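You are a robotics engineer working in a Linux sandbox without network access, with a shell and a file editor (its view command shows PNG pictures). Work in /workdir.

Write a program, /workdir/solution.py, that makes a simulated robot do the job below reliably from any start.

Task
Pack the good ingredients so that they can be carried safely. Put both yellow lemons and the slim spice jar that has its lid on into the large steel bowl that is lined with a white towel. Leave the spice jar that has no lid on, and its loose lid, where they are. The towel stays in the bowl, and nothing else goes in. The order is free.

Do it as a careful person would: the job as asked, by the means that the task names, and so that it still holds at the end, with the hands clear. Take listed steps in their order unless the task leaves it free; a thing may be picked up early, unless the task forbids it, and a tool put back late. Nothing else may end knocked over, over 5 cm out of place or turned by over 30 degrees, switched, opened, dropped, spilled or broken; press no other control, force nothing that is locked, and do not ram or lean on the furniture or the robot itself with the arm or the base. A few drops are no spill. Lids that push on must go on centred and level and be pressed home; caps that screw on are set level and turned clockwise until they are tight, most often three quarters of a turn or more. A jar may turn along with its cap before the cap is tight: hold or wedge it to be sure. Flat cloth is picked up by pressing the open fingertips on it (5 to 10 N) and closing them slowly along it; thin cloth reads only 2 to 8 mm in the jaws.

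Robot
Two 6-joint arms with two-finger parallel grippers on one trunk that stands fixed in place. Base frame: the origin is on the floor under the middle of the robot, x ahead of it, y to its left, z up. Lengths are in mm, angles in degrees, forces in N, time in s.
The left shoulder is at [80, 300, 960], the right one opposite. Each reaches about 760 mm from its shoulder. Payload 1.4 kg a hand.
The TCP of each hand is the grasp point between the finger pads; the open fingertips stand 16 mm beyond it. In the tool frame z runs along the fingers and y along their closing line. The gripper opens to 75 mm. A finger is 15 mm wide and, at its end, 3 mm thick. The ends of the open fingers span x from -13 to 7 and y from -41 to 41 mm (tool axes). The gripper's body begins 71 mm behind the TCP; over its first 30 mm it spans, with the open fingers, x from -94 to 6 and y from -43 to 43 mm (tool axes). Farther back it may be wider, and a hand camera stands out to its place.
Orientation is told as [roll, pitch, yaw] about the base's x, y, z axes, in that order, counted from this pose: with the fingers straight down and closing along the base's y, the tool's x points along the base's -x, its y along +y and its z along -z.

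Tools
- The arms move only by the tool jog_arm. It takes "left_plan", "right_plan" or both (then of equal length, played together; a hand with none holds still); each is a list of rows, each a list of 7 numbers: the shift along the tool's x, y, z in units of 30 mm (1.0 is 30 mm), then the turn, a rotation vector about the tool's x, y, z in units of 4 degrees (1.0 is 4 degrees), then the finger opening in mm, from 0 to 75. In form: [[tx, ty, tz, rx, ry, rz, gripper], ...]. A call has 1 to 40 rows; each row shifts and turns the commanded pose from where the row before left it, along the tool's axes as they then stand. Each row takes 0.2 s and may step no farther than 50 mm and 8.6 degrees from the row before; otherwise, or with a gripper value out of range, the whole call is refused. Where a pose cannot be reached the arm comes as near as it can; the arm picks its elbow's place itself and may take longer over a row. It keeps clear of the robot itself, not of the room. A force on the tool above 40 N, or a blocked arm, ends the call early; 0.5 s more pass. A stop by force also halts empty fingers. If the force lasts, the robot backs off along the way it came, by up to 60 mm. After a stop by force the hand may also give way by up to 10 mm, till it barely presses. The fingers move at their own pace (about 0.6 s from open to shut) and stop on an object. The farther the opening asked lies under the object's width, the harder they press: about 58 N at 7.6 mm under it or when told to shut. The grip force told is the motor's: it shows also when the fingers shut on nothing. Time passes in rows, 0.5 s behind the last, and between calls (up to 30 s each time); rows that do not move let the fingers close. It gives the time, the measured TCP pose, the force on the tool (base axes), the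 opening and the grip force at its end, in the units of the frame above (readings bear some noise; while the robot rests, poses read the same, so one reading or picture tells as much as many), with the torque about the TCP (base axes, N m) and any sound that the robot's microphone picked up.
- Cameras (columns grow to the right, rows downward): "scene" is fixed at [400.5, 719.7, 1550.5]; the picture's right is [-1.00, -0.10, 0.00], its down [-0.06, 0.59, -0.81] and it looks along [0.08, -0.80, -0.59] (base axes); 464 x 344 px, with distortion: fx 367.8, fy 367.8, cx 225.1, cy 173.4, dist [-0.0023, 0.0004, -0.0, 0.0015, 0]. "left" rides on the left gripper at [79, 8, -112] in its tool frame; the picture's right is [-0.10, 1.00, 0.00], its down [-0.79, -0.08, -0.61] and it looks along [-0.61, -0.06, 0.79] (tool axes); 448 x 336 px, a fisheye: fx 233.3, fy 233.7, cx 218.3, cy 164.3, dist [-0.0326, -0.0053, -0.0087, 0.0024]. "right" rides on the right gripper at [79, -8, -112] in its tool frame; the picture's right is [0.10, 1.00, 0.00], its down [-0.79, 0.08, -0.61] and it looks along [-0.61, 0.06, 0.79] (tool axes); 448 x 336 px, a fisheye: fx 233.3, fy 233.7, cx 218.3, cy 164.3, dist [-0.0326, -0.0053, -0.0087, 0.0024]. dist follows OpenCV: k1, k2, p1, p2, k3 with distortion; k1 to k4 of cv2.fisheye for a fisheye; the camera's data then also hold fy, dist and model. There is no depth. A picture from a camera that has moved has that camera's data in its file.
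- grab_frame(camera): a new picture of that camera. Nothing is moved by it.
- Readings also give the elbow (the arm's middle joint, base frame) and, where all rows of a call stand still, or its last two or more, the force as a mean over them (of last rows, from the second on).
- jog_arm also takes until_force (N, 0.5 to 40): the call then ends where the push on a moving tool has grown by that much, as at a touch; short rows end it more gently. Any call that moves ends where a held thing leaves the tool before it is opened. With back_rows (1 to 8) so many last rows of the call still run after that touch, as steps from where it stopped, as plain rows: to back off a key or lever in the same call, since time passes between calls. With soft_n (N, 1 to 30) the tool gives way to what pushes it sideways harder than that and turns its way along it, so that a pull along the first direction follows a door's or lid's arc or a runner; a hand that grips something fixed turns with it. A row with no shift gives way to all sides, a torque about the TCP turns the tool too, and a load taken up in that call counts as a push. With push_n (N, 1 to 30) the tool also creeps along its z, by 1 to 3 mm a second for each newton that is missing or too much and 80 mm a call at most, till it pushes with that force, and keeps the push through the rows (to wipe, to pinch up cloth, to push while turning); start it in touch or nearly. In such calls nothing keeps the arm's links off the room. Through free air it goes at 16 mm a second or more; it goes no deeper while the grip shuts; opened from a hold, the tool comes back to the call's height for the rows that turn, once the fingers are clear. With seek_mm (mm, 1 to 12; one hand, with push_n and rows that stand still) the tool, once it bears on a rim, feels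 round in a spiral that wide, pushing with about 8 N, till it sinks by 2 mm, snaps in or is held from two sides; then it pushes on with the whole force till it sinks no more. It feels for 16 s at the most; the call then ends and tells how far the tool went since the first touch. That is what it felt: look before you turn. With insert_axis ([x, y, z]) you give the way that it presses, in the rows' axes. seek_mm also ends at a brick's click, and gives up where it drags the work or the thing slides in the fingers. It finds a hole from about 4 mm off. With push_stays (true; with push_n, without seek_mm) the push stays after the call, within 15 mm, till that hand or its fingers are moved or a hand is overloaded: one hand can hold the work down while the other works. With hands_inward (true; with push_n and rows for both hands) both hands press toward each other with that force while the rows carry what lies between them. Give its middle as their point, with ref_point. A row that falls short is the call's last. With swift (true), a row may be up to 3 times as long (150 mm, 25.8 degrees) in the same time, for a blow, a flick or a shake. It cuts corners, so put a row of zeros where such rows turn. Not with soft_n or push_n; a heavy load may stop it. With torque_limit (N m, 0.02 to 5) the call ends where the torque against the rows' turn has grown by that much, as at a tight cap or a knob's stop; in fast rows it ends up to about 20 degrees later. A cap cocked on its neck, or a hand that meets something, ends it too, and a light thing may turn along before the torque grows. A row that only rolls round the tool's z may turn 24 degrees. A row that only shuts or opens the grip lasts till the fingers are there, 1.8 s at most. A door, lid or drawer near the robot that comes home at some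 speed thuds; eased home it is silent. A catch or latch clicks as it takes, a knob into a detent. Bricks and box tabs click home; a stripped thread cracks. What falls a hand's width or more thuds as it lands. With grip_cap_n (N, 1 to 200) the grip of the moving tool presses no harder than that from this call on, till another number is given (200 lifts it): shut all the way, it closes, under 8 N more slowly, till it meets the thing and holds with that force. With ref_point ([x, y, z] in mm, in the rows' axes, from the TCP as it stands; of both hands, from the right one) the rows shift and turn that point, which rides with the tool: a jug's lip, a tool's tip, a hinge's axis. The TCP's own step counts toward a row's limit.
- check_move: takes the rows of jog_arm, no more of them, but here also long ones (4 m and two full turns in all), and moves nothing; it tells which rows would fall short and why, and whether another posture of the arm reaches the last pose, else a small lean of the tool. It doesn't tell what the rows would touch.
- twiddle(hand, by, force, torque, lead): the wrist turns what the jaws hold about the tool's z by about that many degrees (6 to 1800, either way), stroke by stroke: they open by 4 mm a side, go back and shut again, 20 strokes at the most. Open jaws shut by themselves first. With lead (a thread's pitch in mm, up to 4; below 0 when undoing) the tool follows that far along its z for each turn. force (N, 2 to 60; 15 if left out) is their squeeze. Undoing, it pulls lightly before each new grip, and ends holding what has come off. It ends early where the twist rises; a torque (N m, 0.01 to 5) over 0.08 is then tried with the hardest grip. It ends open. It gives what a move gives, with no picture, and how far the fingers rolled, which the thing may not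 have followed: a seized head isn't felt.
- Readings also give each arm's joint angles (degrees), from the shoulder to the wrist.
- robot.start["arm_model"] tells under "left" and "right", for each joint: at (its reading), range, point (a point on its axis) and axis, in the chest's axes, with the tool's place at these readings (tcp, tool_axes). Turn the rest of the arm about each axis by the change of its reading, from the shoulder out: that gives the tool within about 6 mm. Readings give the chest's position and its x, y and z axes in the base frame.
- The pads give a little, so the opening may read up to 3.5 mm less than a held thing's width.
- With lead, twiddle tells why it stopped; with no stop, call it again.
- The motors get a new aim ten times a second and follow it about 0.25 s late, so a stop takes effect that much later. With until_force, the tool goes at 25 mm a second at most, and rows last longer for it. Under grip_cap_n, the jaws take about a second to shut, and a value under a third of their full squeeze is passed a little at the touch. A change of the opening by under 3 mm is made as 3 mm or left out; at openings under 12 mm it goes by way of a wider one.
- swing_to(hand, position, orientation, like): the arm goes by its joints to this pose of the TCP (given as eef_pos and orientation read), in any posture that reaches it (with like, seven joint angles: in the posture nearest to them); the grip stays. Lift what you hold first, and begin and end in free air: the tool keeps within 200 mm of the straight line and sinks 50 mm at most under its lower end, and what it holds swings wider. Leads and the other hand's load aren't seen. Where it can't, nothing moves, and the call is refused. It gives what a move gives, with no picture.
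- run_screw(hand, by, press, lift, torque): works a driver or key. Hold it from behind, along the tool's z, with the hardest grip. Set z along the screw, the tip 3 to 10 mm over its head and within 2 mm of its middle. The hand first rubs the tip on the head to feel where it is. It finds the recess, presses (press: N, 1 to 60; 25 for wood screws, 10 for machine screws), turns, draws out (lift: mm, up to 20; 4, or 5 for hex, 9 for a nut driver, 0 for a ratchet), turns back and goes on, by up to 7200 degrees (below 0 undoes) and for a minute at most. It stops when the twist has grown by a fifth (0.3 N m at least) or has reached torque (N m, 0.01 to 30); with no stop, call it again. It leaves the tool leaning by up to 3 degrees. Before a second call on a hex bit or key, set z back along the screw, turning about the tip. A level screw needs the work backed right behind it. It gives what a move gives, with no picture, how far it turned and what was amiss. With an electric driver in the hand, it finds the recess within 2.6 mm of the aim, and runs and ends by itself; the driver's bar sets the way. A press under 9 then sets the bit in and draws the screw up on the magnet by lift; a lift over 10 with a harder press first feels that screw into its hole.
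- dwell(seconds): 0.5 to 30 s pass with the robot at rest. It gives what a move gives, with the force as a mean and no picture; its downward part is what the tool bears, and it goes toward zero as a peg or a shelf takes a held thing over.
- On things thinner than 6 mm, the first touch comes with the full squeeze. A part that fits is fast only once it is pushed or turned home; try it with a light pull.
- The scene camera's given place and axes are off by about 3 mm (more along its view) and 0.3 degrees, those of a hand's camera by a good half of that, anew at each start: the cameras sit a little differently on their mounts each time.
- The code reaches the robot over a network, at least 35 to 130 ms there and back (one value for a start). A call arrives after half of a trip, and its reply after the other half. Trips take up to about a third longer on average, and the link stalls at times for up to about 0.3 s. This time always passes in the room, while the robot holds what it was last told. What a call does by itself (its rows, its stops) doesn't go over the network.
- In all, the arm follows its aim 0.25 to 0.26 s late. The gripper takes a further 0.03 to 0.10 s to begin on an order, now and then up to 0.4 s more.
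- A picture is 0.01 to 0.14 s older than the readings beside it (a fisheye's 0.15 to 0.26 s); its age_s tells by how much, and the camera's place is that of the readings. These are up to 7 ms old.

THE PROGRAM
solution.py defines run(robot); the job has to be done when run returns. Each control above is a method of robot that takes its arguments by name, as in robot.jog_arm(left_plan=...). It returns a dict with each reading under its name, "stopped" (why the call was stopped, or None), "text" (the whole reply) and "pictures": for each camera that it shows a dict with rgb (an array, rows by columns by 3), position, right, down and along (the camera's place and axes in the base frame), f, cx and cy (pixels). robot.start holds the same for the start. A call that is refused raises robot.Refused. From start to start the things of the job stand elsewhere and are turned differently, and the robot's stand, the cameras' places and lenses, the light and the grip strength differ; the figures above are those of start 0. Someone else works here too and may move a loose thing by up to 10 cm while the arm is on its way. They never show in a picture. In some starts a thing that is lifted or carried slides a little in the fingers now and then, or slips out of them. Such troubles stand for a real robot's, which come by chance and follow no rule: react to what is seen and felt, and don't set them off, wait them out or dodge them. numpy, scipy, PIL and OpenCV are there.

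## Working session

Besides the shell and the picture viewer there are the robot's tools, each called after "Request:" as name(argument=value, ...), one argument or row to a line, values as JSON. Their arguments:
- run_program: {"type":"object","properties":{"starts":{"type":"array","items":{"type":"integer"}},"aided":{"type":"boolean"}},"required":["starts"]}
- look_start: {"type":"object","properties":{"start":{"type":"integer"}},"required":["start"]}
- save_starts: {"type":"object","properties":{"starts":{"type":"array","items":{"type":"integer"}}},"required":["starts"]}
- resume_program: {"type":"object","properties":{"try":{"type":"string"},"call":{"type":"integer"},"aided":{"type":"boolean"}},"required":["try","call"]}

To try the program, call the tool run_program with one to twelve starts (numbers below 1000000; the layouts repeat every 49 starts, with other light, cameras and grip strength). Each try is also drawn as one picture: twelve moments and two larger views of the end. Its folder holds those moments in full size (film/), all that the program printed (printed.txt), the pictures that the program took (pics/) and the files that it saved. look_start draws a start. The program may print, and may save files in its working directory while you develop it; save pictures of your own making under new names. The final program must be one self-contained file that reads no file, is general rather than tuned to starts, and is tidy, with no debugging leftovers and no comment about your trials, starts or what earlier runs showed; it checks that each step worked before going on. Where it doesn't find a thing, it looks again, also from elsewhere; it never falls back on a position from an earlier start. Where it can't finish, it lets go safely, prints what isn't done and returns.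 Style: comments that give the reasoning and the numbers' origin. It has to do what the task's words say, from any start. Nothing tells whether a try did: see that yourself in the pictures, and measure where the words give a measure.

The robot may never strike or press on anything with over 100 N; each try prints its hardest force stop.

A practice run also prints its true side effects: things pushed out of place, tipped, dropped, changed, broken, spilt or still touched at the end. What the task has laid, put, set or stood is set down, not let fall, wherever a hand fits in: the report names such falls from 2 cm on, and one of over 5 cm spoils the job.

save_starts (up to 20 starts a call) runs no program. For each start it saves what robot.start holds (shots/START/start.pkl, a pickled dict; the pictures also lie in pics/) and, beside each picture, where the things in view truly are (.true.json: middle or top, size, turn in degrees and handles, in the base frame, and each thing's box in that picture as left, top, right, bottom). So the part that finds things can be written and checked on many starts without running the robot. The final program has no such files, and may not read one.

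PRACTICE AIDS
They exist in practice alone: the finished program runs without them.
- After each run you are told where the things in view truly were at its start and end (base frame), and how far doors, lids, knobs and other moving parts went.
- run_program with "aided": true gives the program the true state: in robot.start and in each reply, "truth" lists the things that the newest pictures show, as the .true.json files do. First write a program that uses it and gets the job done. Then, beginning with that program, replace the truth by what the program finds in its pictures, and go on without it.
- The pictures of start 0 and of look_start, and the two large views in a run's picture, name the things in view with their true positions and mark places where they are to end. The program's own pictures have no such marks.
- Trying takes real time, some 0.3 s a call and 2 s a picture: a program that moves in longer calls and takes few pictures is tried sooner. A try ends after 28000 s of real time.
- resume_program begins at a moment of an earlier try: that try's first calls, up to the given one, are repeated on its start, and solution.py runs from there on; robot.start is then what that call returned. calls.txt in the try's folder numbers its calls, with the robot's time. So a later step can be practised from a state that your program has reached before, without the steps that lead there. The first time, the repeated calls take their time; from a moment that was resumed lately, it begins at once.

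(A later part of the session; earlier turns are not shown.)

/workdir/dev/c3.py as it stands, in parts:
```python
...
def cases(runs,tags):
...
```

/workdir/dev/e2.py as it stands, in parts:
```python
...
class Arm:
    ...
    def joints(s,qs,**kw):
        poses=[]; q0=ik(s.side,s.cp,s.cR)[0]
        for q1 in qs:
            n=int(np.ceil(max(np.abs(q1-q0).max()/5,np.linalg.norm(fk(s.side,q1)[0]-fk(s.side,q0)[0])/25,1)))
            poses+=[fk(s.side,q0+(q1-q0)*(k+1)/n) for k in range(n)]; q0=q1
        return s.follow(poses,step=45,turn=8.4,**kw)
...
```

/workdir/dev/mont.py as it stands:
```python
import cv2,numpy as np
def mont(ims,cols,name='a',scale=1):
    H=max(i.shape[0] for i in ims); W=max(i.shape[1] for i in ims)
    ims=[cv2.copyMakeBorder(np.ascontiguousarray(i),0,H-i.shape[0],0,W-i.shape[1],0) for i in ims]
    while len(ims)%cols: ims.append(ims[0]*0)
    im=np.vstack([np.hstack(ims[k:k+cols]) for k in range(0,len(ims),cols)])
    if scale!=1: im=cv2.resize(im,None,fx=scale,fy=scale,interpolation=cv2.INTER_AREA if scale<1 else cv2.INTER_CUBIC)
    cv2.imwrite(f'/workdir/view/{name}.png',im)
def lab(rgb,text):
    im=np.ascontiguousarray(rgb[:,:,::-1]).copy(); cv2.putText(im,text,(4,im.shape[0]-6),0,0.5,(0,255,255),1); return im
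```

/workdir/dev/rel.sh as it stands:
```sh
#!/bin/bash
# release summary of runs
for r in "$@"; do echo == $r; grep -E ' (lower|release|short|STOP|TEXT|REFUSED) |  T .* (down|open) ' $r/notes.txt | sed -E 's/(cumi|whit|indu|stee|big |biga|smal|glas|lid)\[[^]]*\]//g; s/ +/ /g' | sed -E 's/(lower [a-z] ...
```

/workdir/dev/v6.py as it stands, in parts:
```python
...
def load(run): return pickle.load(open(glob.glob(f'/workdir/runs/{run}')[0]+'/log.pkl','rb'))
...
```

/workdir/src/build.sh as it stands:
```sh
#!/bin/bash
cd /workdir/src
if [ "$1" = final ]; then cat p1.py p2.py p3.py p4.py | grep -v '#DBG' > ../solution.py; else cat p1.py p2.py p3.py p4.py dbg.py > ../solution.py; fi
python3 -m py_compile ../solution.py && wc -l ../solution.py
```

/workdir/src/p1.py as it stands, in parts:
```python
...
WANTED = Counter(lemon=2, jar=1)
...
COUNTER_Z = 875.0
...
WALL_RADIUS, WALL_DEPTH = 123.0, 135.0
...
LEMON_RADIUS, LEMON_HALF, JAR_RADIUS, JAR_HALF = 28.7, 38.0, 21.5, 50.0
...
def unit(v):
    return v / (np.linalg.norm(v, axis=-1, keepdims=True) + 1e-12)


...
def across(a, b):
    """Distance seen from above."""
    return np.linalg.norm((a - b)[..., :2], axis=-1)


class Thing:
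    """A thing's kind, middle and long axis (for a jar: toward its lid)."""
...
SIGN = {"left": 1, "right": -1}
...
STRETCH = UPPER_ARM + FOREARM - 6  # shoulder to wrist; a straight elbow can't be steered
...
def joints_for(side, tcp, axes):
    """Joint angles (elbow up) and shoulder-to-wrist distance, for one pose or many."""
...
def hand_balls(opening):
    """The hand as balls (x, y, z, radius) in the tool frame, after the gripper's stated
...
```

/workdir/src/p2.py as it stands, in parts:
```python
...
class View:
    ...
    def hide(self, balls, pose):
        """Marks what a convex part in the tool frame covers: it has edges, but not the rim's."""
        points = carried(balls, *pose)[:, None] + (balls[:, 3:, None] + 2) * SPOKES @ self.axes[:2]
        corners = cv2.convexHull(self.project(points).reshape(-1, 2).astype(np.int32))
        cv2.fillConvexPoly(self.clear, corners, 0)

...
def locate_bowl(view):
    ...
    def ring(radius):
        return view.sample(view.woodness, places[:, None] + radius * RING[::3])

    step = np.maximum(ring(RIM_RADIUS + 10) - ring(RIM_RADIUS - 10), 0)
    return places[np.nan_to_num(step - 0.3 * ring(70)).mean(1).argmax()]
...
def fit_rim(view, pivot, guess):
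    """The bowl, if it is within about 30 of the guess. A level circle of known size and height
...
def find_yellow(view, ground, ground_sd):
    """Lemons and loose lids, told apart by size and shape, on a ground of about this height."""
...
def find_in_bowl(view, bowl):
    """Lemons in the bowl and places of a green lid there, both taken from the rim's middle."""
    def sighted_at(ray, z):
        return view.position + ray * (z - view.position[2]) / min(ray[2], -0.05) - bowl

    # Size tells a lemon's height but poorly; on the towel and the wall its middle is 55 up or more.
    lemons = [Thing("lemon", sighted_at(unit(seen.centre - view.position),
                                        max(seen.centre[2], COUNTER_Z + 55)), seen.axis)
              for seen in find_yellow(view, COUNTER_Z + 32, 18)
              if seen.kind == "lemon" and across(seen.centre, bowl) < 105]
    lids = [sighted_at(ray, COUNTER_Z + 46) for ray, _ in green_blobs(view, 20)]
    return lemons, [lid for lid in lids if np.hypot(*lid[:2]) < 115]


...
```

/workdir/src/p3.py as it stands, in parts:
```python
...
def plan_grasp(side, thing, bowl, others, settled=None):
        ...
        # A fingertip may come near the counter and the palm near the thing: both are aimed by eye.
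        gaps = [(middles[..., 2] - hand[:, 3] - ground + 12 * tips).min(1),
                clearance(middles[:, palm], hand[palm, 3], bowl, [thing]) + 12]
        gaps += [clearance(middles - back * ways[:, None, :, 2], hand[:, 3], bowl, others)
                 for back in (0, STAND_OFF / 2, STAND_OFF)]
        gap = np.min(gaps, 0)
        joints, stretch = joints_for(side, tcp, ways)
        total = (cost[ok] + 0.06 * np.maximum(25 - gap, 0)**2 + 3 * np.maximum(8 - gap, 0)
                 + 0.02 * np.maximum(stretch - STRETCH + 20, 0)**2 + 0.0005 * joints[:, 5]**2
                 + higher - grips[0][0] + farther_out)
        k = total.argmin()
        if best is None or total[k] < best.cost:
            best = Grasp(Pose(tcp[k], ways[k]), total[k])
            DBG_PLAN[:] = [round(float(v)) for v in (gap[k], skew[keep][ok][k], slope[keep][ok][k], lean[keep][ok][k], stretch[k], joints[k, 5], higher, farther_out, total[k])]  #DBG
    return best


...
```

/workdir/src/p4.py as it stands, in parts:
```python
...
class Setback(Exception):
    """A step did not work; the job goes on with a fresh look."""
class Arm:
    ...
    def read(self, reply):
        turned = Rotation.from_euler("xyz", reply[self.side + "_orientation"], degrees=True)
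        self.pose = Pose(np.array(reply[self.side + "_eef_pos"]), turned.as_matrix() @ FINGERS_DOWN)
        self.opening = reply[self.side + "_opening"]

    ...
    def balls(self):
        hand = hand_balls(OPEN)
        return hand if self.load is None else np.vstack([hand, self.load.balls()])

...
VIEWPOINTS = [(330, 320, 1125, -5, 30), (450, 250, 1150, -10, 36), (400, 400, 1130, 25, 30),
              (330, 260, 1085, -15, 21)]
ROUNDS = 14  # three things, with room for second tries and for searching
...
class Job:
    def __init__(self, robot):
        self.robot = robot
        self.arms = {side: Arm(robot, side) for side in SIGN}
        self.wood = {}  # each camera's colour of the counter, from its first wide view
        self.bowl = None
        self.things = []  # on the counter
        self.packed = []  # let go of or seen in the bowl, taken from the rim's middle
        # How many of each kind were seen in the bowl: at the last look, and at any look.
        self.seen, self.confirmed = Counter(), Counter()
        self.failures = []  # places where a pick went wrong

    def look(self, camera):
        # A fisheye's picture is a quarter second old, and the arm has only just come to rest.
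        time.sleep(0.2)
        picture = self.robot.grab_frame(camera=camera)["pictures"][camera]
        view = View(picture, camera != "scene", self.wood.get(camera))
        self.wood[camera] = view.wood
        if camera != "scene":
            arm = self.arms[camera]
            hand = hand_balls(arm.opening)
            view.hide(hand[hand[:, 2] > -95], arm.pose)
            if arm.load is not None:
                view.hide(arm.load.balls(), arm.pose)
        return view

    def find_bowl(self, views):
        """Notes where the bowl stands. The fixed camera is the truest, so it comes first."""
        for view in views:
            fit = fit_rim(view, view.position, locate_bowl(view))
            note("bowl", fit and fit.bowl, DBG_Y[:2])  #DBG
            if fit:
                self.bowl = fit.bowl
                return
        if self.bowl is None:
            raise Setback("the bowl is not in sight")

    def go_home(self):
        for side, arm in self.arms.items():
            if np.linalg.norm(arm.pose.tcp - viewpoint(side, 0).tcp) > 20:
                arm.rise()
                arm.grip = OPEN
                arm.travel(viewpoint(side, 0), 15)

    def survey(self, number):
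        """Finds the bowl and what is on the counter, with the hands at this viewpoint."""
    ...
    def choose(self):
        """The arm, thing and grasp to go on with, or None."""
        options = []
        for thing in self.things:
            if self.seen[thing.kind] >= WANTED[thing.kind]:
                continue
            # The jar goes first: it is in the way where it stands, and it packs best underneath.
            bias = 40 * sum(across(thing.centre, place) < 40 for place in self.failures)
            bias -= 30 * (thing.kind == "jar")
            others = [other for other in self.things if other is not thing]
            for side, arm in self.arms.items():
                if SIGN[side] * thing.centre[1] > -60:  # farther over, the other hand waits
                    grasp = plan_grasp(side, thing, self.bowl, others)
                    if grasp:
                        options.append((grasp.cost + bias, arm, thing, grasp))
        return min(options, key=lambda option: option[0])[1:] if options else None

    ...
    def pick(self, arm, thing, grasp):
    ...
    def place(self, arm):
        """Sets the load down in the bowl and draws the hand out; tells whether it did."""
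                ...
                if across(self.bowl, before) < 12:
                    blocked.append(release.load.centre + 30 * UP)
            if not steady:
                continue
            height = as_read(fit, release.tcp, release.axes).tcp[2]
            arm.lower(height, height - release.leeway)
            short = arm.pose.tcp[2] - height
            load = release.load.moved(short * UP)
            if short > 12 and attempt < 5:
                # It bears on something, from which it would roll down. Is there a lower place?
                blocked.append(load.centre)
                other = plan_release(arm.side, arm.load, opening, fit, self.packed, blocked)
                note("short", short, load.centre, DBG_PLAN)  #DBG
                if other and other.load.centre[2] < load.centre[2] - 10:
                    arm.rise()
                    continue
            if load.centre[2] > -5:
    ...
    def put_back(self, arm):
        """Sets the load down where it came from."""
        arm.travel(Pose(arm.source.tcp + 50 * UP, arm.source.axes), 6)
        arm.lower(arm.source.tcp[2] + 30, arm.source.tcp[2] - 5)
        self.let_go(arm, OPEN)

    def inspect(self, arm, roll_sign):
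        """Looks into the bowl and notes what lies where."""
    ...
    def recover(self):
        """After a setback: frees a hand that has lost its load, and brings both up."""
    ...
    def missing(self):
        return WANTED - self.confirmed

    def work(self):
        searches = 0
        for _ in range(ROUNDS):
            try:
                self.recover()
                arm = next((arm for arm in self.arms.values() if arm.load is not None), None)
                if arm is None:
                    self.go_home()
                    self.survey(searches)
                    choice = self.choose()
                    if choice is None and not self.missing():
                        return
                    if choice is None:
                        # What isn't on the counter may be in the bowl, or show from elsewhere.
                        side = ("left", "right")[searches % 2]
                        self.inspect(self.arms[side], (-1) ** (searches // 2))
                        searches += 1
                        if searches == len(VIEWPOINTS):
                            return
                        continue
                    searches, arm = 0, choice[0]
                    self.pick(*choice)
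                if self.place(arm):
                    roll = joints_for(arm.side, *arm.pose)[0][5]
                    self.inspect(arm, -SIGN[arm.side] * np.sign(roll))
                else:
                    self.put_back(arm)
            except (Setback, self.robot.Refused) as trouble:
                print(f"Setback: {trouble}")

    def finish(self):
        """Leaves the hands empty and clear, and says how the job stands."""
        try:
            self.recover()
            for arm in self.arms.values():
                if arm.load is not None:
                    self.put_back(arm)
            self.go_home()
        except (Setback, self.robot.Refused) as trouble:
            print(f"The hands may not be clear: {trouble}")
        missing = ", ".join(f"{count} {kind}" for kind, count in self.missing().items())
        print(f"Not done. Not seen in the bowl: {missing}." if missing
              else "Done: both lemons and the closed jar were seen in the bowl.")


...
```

View /workdir/view/a.png

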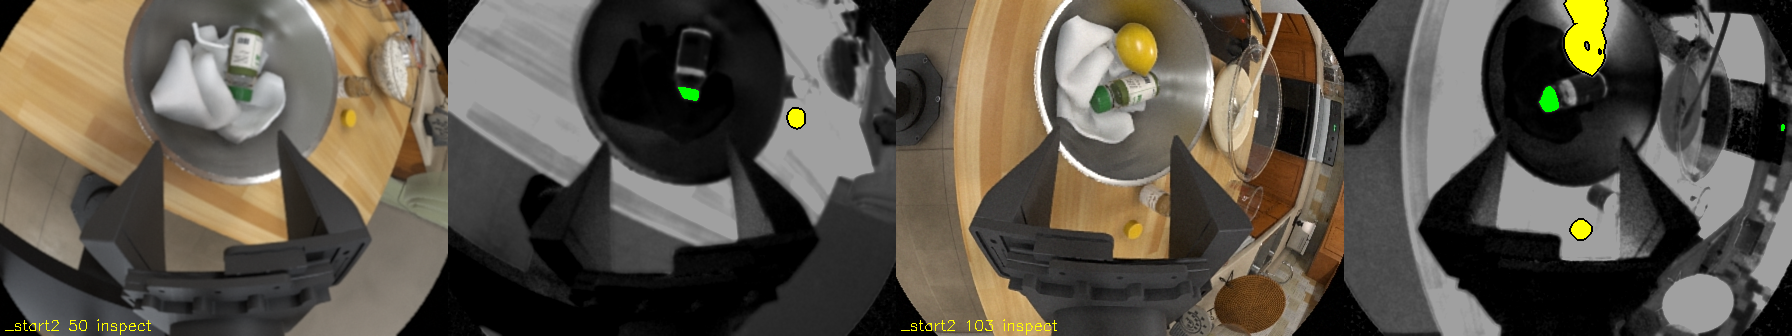

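```bash
cd /workdir; dev/rel.sh runs/010_start14 runs/010_start4 runs/010_start17 | cut -c1-120; grep -E ' (bowl|survey) ' runs/010_start18/notes.txt | grep -v '  T ' | cut -c1-200; grep -E 'TEXT' runs/010_start4/notes.txt -B2 | grep -v '  T ' | cut -c1-200;  grep -B6 -A8 STOP runs/010_start11/notes.txt | sed -E 's/(cumi|whit|indu|stee|big |biga|smal|glas)\[[^]]*\]//g' | cut -c1-200
```

```text
== runs/010_start14
 28.0 #19 release (46 -19 -42 60 100 960 960 953 966 -35)
 54.4 #48 lower left [680.9 -78.6 958.2] 963.3 952.8 ... 5.3 7.5 4.7 11.9
 54.4 #49 T left down oreg[684,-79,957] lemo[691,188,903] lemo[585,-328,903] big[1010,-35,935] 
 55.6 #51 T left open oreg[685,-89,937] lemo[691,188,903] lemo[585,-328,903] big[1010,-35,935] 
 93.1 #76 release (0 36 23 36 110 921 921 921 931 -70)
 121.7 #108 lower right [640.7 -2.7 938.1] 924.4 920.1 ... 3.7 3.8 10.5 15.3
 121.7 #108 short 13.7 [ 0. 36. -62.6] (31 18 24 39 110 922 921 922 932 -69)
 126.8 #110 release (31 18 24 39 110 922 921 922 932 -69)
 147.7 #136 lower right [672.7 -20.6 969.6] 924.8 920.8 ... 2.3 5.2 11.4 15.3
 147.7 #136 short 44.8 [ 31.2 18. -31. ] (0 36 23 36 100 934 934 923 933 -63)
 152.1 #138 release (0 36 23 36 100 934 934 923 933 -63)
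 177.2 #169 lower right [637.9 -1. 935.8] 937.7 922.6 ... 3.1 6.9 6.7 10.5
 177.2 #170 T right down oreg[664,-83,920] lemo[691,188,903] lemo[638,-15,935] big[1010,-35,935] 
 178.5 #172 T right open oreg[664,-83,920] lemo[691,188,903] lemo[636,-9,932] big[1010,-35,935] 
 211.3 #194 release (-19 -46 -42 57 -90 968 968 966 976 -26)
 234.1 #219 lower left [ 618.9 -105.6 977. ] 972.4 965.8 ... 3.5 4.7 5.9 12.9
 234.1 #220 T left down oreg[664,-83,920] lemo[620,-103,973] lemo[638,-7,929] big[1010,-35,935] 
 235.3 #222 T left open oreg[664,-82,919] lemo[605,-127,962] lemo[638,-7,927] big[1010,-35,935] 
== runs/010_start4
 27.3 #17 release (36 0 -38 45 100 945 945 932 947 -52)
 55.1 #45 lower left [668.6 -10. 961.9] 954.2 937.2 ... 8.6 12.3 18.9 25.3
 55.1 #46 T left down oreg[681,2,951] lemo[652,306,903] lemo[563,-303,903] big[1010,15,935] 
 56.5 #48 T left open oreg[663,-22,923] lemo[652,306,903] lemo[563,-303,903] big[1010,15,935] 
 77.9 #60 TEXT (right hand out of reach, approached as far as the arm can: row 2 (row 2: joint 4 at its end (1 is at the
 78.9 #61 TEXT (right hand out of reach, approached as far as the arm can: row 2 (row 2: joint 4 at its end (1 is at the
 97.3 #75 release (0 50 38 45 120 929 928 929 942 -62)
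 128.3 #102 lower right [629.4 73.2 955.7] 949.1 945.1 ... 8.5 12.4 18.1 22.2
 128.3 #103 T right down oreg[662,-17,920] lemo[652,306,903] lemo[638,52,939] big[1010,15,935] 
 129.6 #105 T right open oreg[661,-16,920] lemo[652,306,903] lemo[642,65,931] big[1010,15,935] 
 165.8 #130 release (0 -64 -37 48 -120 955 955 950 967 -38)
 197.6 #159 lower left [638.2 -79.5 960.2] 964.8 955.3 ... 0.6 -0.2 3.6 9.
 197.6 #160 T left down oreg[660,-18,918] lemo[636,-66,957] lemo[636,63,928] big[1010,15,935] 
 198.9 #162 T left open oreg[657,-16,918] lemo[643,-64,946] lemo[636,63,928] big[1010,15,935] 
== runs/010_start17
 31.2 #20 release (36 0 -19 36 120 941 941 917 940 -57)
 58.7 #46 lower left [623.6 -5.8 958.7] 953.9 931.9 ... 3. 3.8 6.2 9.
 58.7 #47 T left down oreg[628,0,948] lemo[626,253,903] lemo[538,-358,903] big[960,15,935] 
 60.0 #49 T left open oreg[610,-15,922] lemo[626,253,903] lemo[538,-358,903] big[960,15,935] 
 96.1 #73 release (19 46 1 33 120 929 929 929 943 -60)
 123.1 #99 lower left [608.5 49.1 940.7] 942.2 938.2 ... 3.7 5. 5.1 10.
 123.1 #100 T left down oreg[608,-11,921] lemo[603,46,938] lemo[538,-358,903] big[960,15,935] 
 124.3 #102 T left open oreg[608,-11,921] lemo[607,54,930] lemo[538,-358,903] big[960,15,935] 
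 158.2 #124 release (-45 45 60 39 80 953 953 945 955 -42)
 187.6 #154 lower right [537.7 51.9 942.8] 944.1 932.3 ... 4.7 7.1 10.7 15.8
 187.6 #155 T right down oreg[607,-11,921] lemo[607,54,929] lemo[539,50,951] big[960,15,935] 
 189.0 #157 T right open oreg[608,-11,921] lemo[607,53,929] lemo[540,50,945] big[960,15,935] 
   8.3 #7 bowl None (1.09 0.45)
   8.3 #7 bowl [ 573.3  -41.9 1000. ] (3.7 0.85)
   8.3 #7 survey 0 (jar [560.  275.1 924.4] [0. 0. 1.] 46) (lemon [ 568.6 -384.7  904.3] [1.  0.1 0. ] 16) (lemon [565.7 155.6 903.6] [-0.8  0.6  0. ] 25) (open jar [ 758.7 -257.9  924.7] [0. 0. 1.] 5
  72.8 #63 bowl None (0.62 0.47)
  72.8 #63 bowl [ 577.2  -45.5 1000. ] (3.3 0.87)
  72.8 #63 survey 0 (lemon [ 568.2 -384.8  904.3] [1.  0.1 0. ] 16) (lemon [565.6 155.6 903.6] [-0.9  0.5  0. ] 25) (open jar [ 763.3 -256.9  922.8] [0. 0. 1.] 54) (loose lid [ 718.2 -342.7  904. ] [0
 138.9 #119 bowl None (1.11 0.47)
 138.9 #119 bowl [ 572.6  -43.8 1000. ] (4.3 0.86)
 138.9 #119 survey 0 (lemon [565.7 156.  903.5] [-0.8  0.6  0. ] 24) (open jar [ 754.9 -261.   927. ] [0. 0. 1.] 53) (loose lid [ 712.5 -344.3  906.6] [0. 0. 1.] 61)
 196.4 #168 bowl None (0.46 0.46)
 196.4 #168 bowl [ 578.   -48.6 1000. ] (4.4 0.89)
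 196.4 #168 survey 0 (open jar [ 766.1 -257.5  920.7] [0. 0. 1.] 54) (loose lid [ 708.2 -343.2  908.5] [0. 0. 1.] 63)
  67.6 #56 survey 0 (lemon [653.8 307.2 904.8] [-0.2  1.   0. ] 24) (lemon [ 564.8 -300.1  905. ] [0.3 1.  0. ] 26)
  73.7 #57 reach right 0 [ 541.4 -352.6 1085.3] [0.1 0.2 2.4] 0.86
  77.9 #60 TEXT (right hand out of reach, approached as far as the arm can: row 2 (row 2: joint 4 at its end (1 is at the shoulder); short by 8.0 mm and 3.0 degrees))
  78.9 #61 TEXT (right hand out of reach, approached as far as the arm can: row 2 (row 2: joint 4 at its end (1 is at the shoulder); short by 9.0 mm and 0.0 degrees))
  21.6 #12 reach left 1 [420.  277.4 956.6] [1.8 0.9 1.9] 0.48
  21.6 #13   T left  oreg[456,279,925] lemo[570,308,903] lemo[454,-270,903] lid[456,279,969]   lid[700,-230,884]
  21.6 #13 sight left (jar [456.3 278.3 930.2] [0. 0. 1.] 46)
  21.6 #13 grasp 1 False (28 0 0 55 250 -1 5 0 0) [0. 0. 1.]
  25.3 #16 reach left 2 [455.1 278.3 930. ] [1.6 0.1 1.3] 0.61
  27.1 #17 closed 41.3
  30.1 #18 STOP stopped in row 10 (left hand): the held thing left the tool; the commanded pose is now the measured one | ht_elbow: [34.9, -298.1, 1220.0] / left joints allow a turn about the tool's z
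  35.4 #21 reach left 0 [ 330.  320. 1125.] [ 2.3 -1.  -1.4] 0.14
  35.4 #22   T scene  oreg[524,267,897] lemo[571,310,903] lemo[454,-270,903] lid[567,255,897]   lid[700,-230,884]
  35.4 #23   T left  oreg[524,267,897] lemo[571,310,903] lemo[454,-270,903] lid[567,255,897]   lid[700,-230,884]
  35.4 #24   T right  oreg[524,267,897] lemo[571,310,903] lemo[454,-270,903] lid[567,255,897]   lid[700,-230,884]
  35.4 #24 bowl [ 583.3   44.9 1000. ] (0.46 0.94)
  35.4 #24 survey 0 (jar [522.8 260.3 895.7] [ 1.  -0.3 -0. ] 40) (lemon [571.  302.2 904.9] [-1.   0.1  0. ] 19) (lemon [ 462.1 -272.4  904.5] [-0.3  1.   0. ] 19) (loose lid [ 704.4 -231.   884.6] [
  44.3 #25 reach right 0 [ 453.1 -250.2 1086.1] [0.7 0.4 3.1] 0.48
  46.5 #26 reach right 0 [ 453.1 -250.2  989.3] [ 0.6 -1.4  5. ] 0.75
```

```bash
cd /workdir/dev; python3 v6.py m 010_start18 5 6 010_start4 56 && echo ok; grep -E 'reach right|TEXT|grasp' ../runs/010_start4/notes.txt | grep -v '  T ' | sed -n 4,14p | cut -c1-200
```

```text
ok
  20.6 #13 grasp 1 False (28 0 0 55 287 1 5 0 0) [0. 0. 1.]
  73.7 #57 reach right 0 [ 541.4 -352.6 1085.3] [0.1 0.2 2.4] 0.86
  77.9 #60 TEXT (right hand out of reach, approached as far as the arm can: row 2 (row 2: joint 4 at its end (1 is at the shoulder); short by 8.0 mm and 3.0 degrees))
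  78.9 #61 TEXT (right hand out of reach, approached as far as the arm can: row 2 (row 2: joint 4 at its end (1 is at the shoulder); short by 9.0 mm and 0.0 degrees))
  78.9 #61 reach right 3 [ 541.4 -352.6  971.7] [-0.4  0.6 -4.9] 0.46
  78.9 #62 grasp 0 False (21 7 0 42 475 -70 0 0 11) [0.3 1.  0. ]
  83.0 #64 reach right 1 [ 552.4 -343.6  941.9] [-2.4  0.7  1.2] 0.31
  83.0 #65 grasp 1 False (21 7 0 42 473 -70 0 0 6) [0.3 1.  0. ]
  87.5 #68 reach right 2 [ 560.  -327.5  918.7] [-1.4 -1.  -1.1] 0.34
  87.5 #69 grasp 2 False (21 1 0 42 470 -69 0 0 5) [0.4 0.9 0. ]
  91.0 #71 reach right 1 [ 566.4 -306.4  899.6] [ 1.5 -0.4  2.5] 0.78
```

View /workdir/view/a.png

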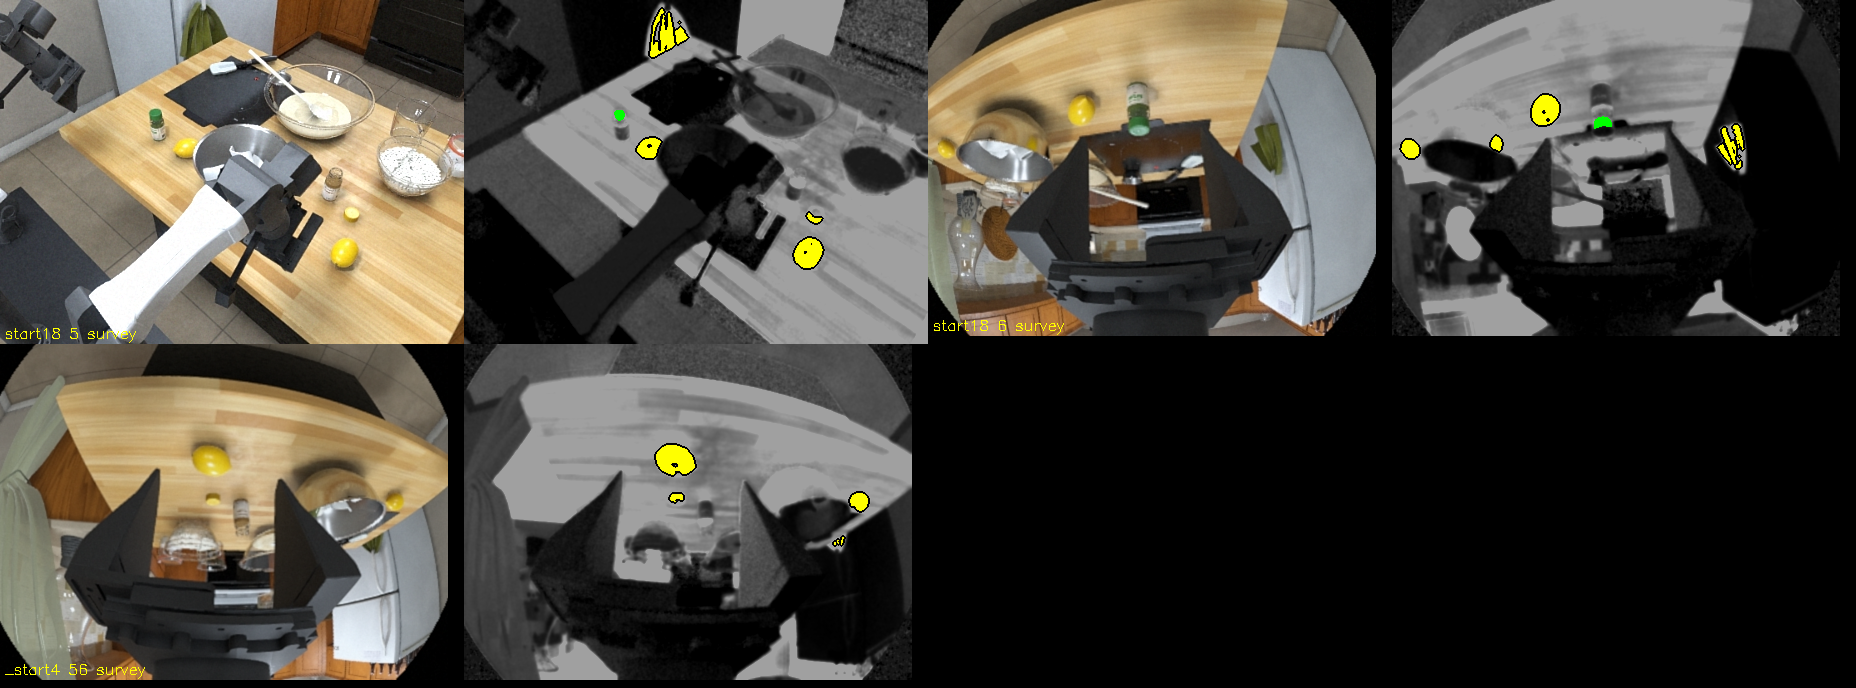

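```bash
cd /workdir/src; python3 - <<'EOF'
p2=open('p2.py').read()
a=p2.index("    # Size tells a lemon's height but poorly"); b=p2.index("    lids = [sighted_at(ray")
p2=p2[:a]+'''    lemons = []
    for seen in sorted(find_yellow(view, COUNTER_Z + 32, 18), key=lambda thing: thing.doubt):
        # Size tells the height but poorly; on towel and wall a lemon's middle is 55 up or more.
        centre = sighted_at(unit(seen.centre - view.position), max(seen.centre[2], COUNTER_Z + 55))
        # A lemon's mirror image seems to lie in the wall, or in the lemon itself.
        room = np.array([WALL_RADIUS, WALL_RADIUS, WALL_DEPTH]) - 0.6 * LEMON_RADIUS
        if (seen.kind == "lemon" and np.linalg.norm(centre / room) < 1
                and all(np.linalg.norm(centre - other.centre) > 1.6 * LEMON_RADIUS for other in lemons)):
            lemons.append(Thing("lemon", centre, seen.axis))
'''+p2[b:]
open('p2.py','w').write(p2)

p3=open('p3.py').read()
p3=p3.replace('''                 + 0.02 * np.maximum(stretch - STRETCH + 20, 0)**2 + 0.0005 * joints[:, 5]**2
''','''                 + 0.02 * np.maximum(stretch - STRETCH + 20, 0)**2
                 + 0.06 * np.maximum(np.abs(joints[:, 3]) - 76, 0)**2 + 0.0005 * joints[:, 5]**2
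''')
open('p3.py','w').write(p3)

p4=open('p4.py').read()
a=p4.index('''        if camera != "scene":
            arm = self.arms[camera]'''); b=p4.index('''        return view

    def find_bowl''')
p4=p4[:a]+'''        for side, arm in self.arms.items():
            if camera in (side, "scene"):
                hand = hand_balls(arm.opening)
                view.hide(hand[hand[:, 2] > -95] if camera == side else hand, arm.pose)
                if arm.load is not None:
                    view.hide(arm.load.balls(), arm.pose)
'''+p4[b:]
p4=p4.replace('''                self.bowl = fit.bowl
                return
        if self.bowl is None:
            raise Setback("the bowl is not in sight")
''','''                self.bowl = fit.bowl
                return
        if self.bowl is None:
            raise Setback("the bowl is not in sight")
''')
p4=p4.replace('''            if self.seen[thing.kind] >= WANTED[thing.kind]:
                continue
            # The jar goes first: it is in the way where it stands, and it packs best underneath.
            bias = 40 * sum(across(thing.centre, place) < 40 for place in self.failures)
            bias -= 30 * (thing.kind == "jar")
''','''            failed = sum(across(thing.centre, place) < 40 for place in self.failures)
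            # Even if the bowl seems to hold all of its kind, it is worth one close look.
            if thing.kind not in WANTED or (failed and self.seen[thing.kind] == WANTED[thing.kind]):
                continue
            # The jar goes first: it is in the way where it stands, and it packs best underneath.
            bias = 40 * failed - 30 * (thing.kind == "jar")
''')
p4=p4.replace('''            if short > 12 and attempt < 5:''','''            if short > 12 and load.centre[2] > -48 and attempt < 5:''')
a=p4.index('    def work(self):'); b=p4.index('    def finish(self):')
p4=p4[:a]+'''    def pack(self, arm):
        if self.place(arm):
            roll = joints_for(arm.side, *arm.pose)[0][5]
            self.inspect(arm, -SIGN[arm.side] * np.sign(roll))
        else:
            self.failures.append(arm.source.tcp)
            self.put_back(arm)

    def next_step(self):
        """Packs one thing or searches for it; tells whether there is more to do."""
        self.recover()
        for arm in self.arms.values():
            if arm.load is not None:
                self.pack(arm)
                return True
        if self.searches == len(VIEWPOINTS):
            return False
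        self.go_home()
        self.searches += 1
        self.survey(self.searches - 1)
        choice = self.choose()
        if choice:
            self.searches = 0
            self.pick(*choice)
            self.pack(choice[0])
        elif self.missing():
            # What isn't on the counter may have fallen into the bowl, or lie behind something there.
            self.inspect(self.arms[("left", "right")[self.searches % 2]], (-1) ** (self.searches // 2))
        return bool(choice or self.missing())

    def work(self):
        for _ in range(ROUNDS):
            try:
                if not self.next_step():
                    return
            except (Setback, self.robot.Refused) as trouble:
                print(f"Setback: {trouble}")

'''+p4[b:]
p4=p4.replace('''        self.failures = []  # places where a pick went wrong
''','''        self.failures = []  # places where a pick went wrong
        self.searches = 0  # viewpoints tried since something was last found
''')
open('p4.py','w').write(p4)
EOF
./build.sh; cd ../dev; python3 c5.py '008_*' '009_*' '010_*'
```

```text
1315 ../solution.py
shots [0.9 0. ] [3.7 4.5] [ 8.7 10.3] [ 3. 75.] [180.  95.]
count 008_start8 165 2 2 2 1
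count 009_start12 161 2 2 2 1
count 010_start10 171 1 2 1 1
count 010_start14 226 2 2 0 1
none 010_start18 5 [np.float64(1.0872311863830542), np.float64(0.45263157894736844)]
none 010_start18 61 [np.float64(0.6199430132355487), np.float64(0.47368421052631576)]
none 010_start18 117 [np.float64(1.1064294382896438), np.float64(0.47368421052631576)]
none 010_start18 166 [np.float64(0.45709574296660505), np.float64(0.4631578947368421)]
survey [ 1.6 -2.5] [3.9 4.2] [10.2 11.2] [ 1. 45.] [245.  95.]
inspect [ 7. 78.] [694.  90.]
lemon 81 [ 0.6 -0.7  0.8] [6.2 4.9 5.3] [47.4 38.8 14.6]
lid 74 [ 1.9 -0.4  1. ] [2.9 3.2 4.6] [11.7 15.4 12. ]
```

```bash
cd /workdir/dev; python3 v6.py m 010_start10 inspect 010_start14 226 && python3 - <<'EOF'
from c3 import *
np.set_printoptions(precision=1,suppress=True)
for run,e,v,piv,b,_,_ in cases(['010_start10'],('inspect',)):
    if e['n']==171:
        f=fit_rim(v,piv,b); DBG_Y.clear(); find_in_bowl(f.view,f.bowl); print(DBG_Y)
EOF
```

```text
[(array([600.8,  10. , 938.6]), np.float64(138.0), np.float64(10.226288753986717), array([591.9,   5.4, 936.6]), np.float64(24.27063097766083)), (array([651.2,  86. , 937.8]), np.float64(168.0), np.float64(33.718963280768456), array([648.7, 106.5, 921.9]), np.float64(15.928089226073428)), (array([ 724.7, -255.4,  934.3]), np.float64(156.0), np.float64(31.221563606199002), array([ 716.1, -256.2,  916.5]), np.float64(5.206367791361381))]
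```

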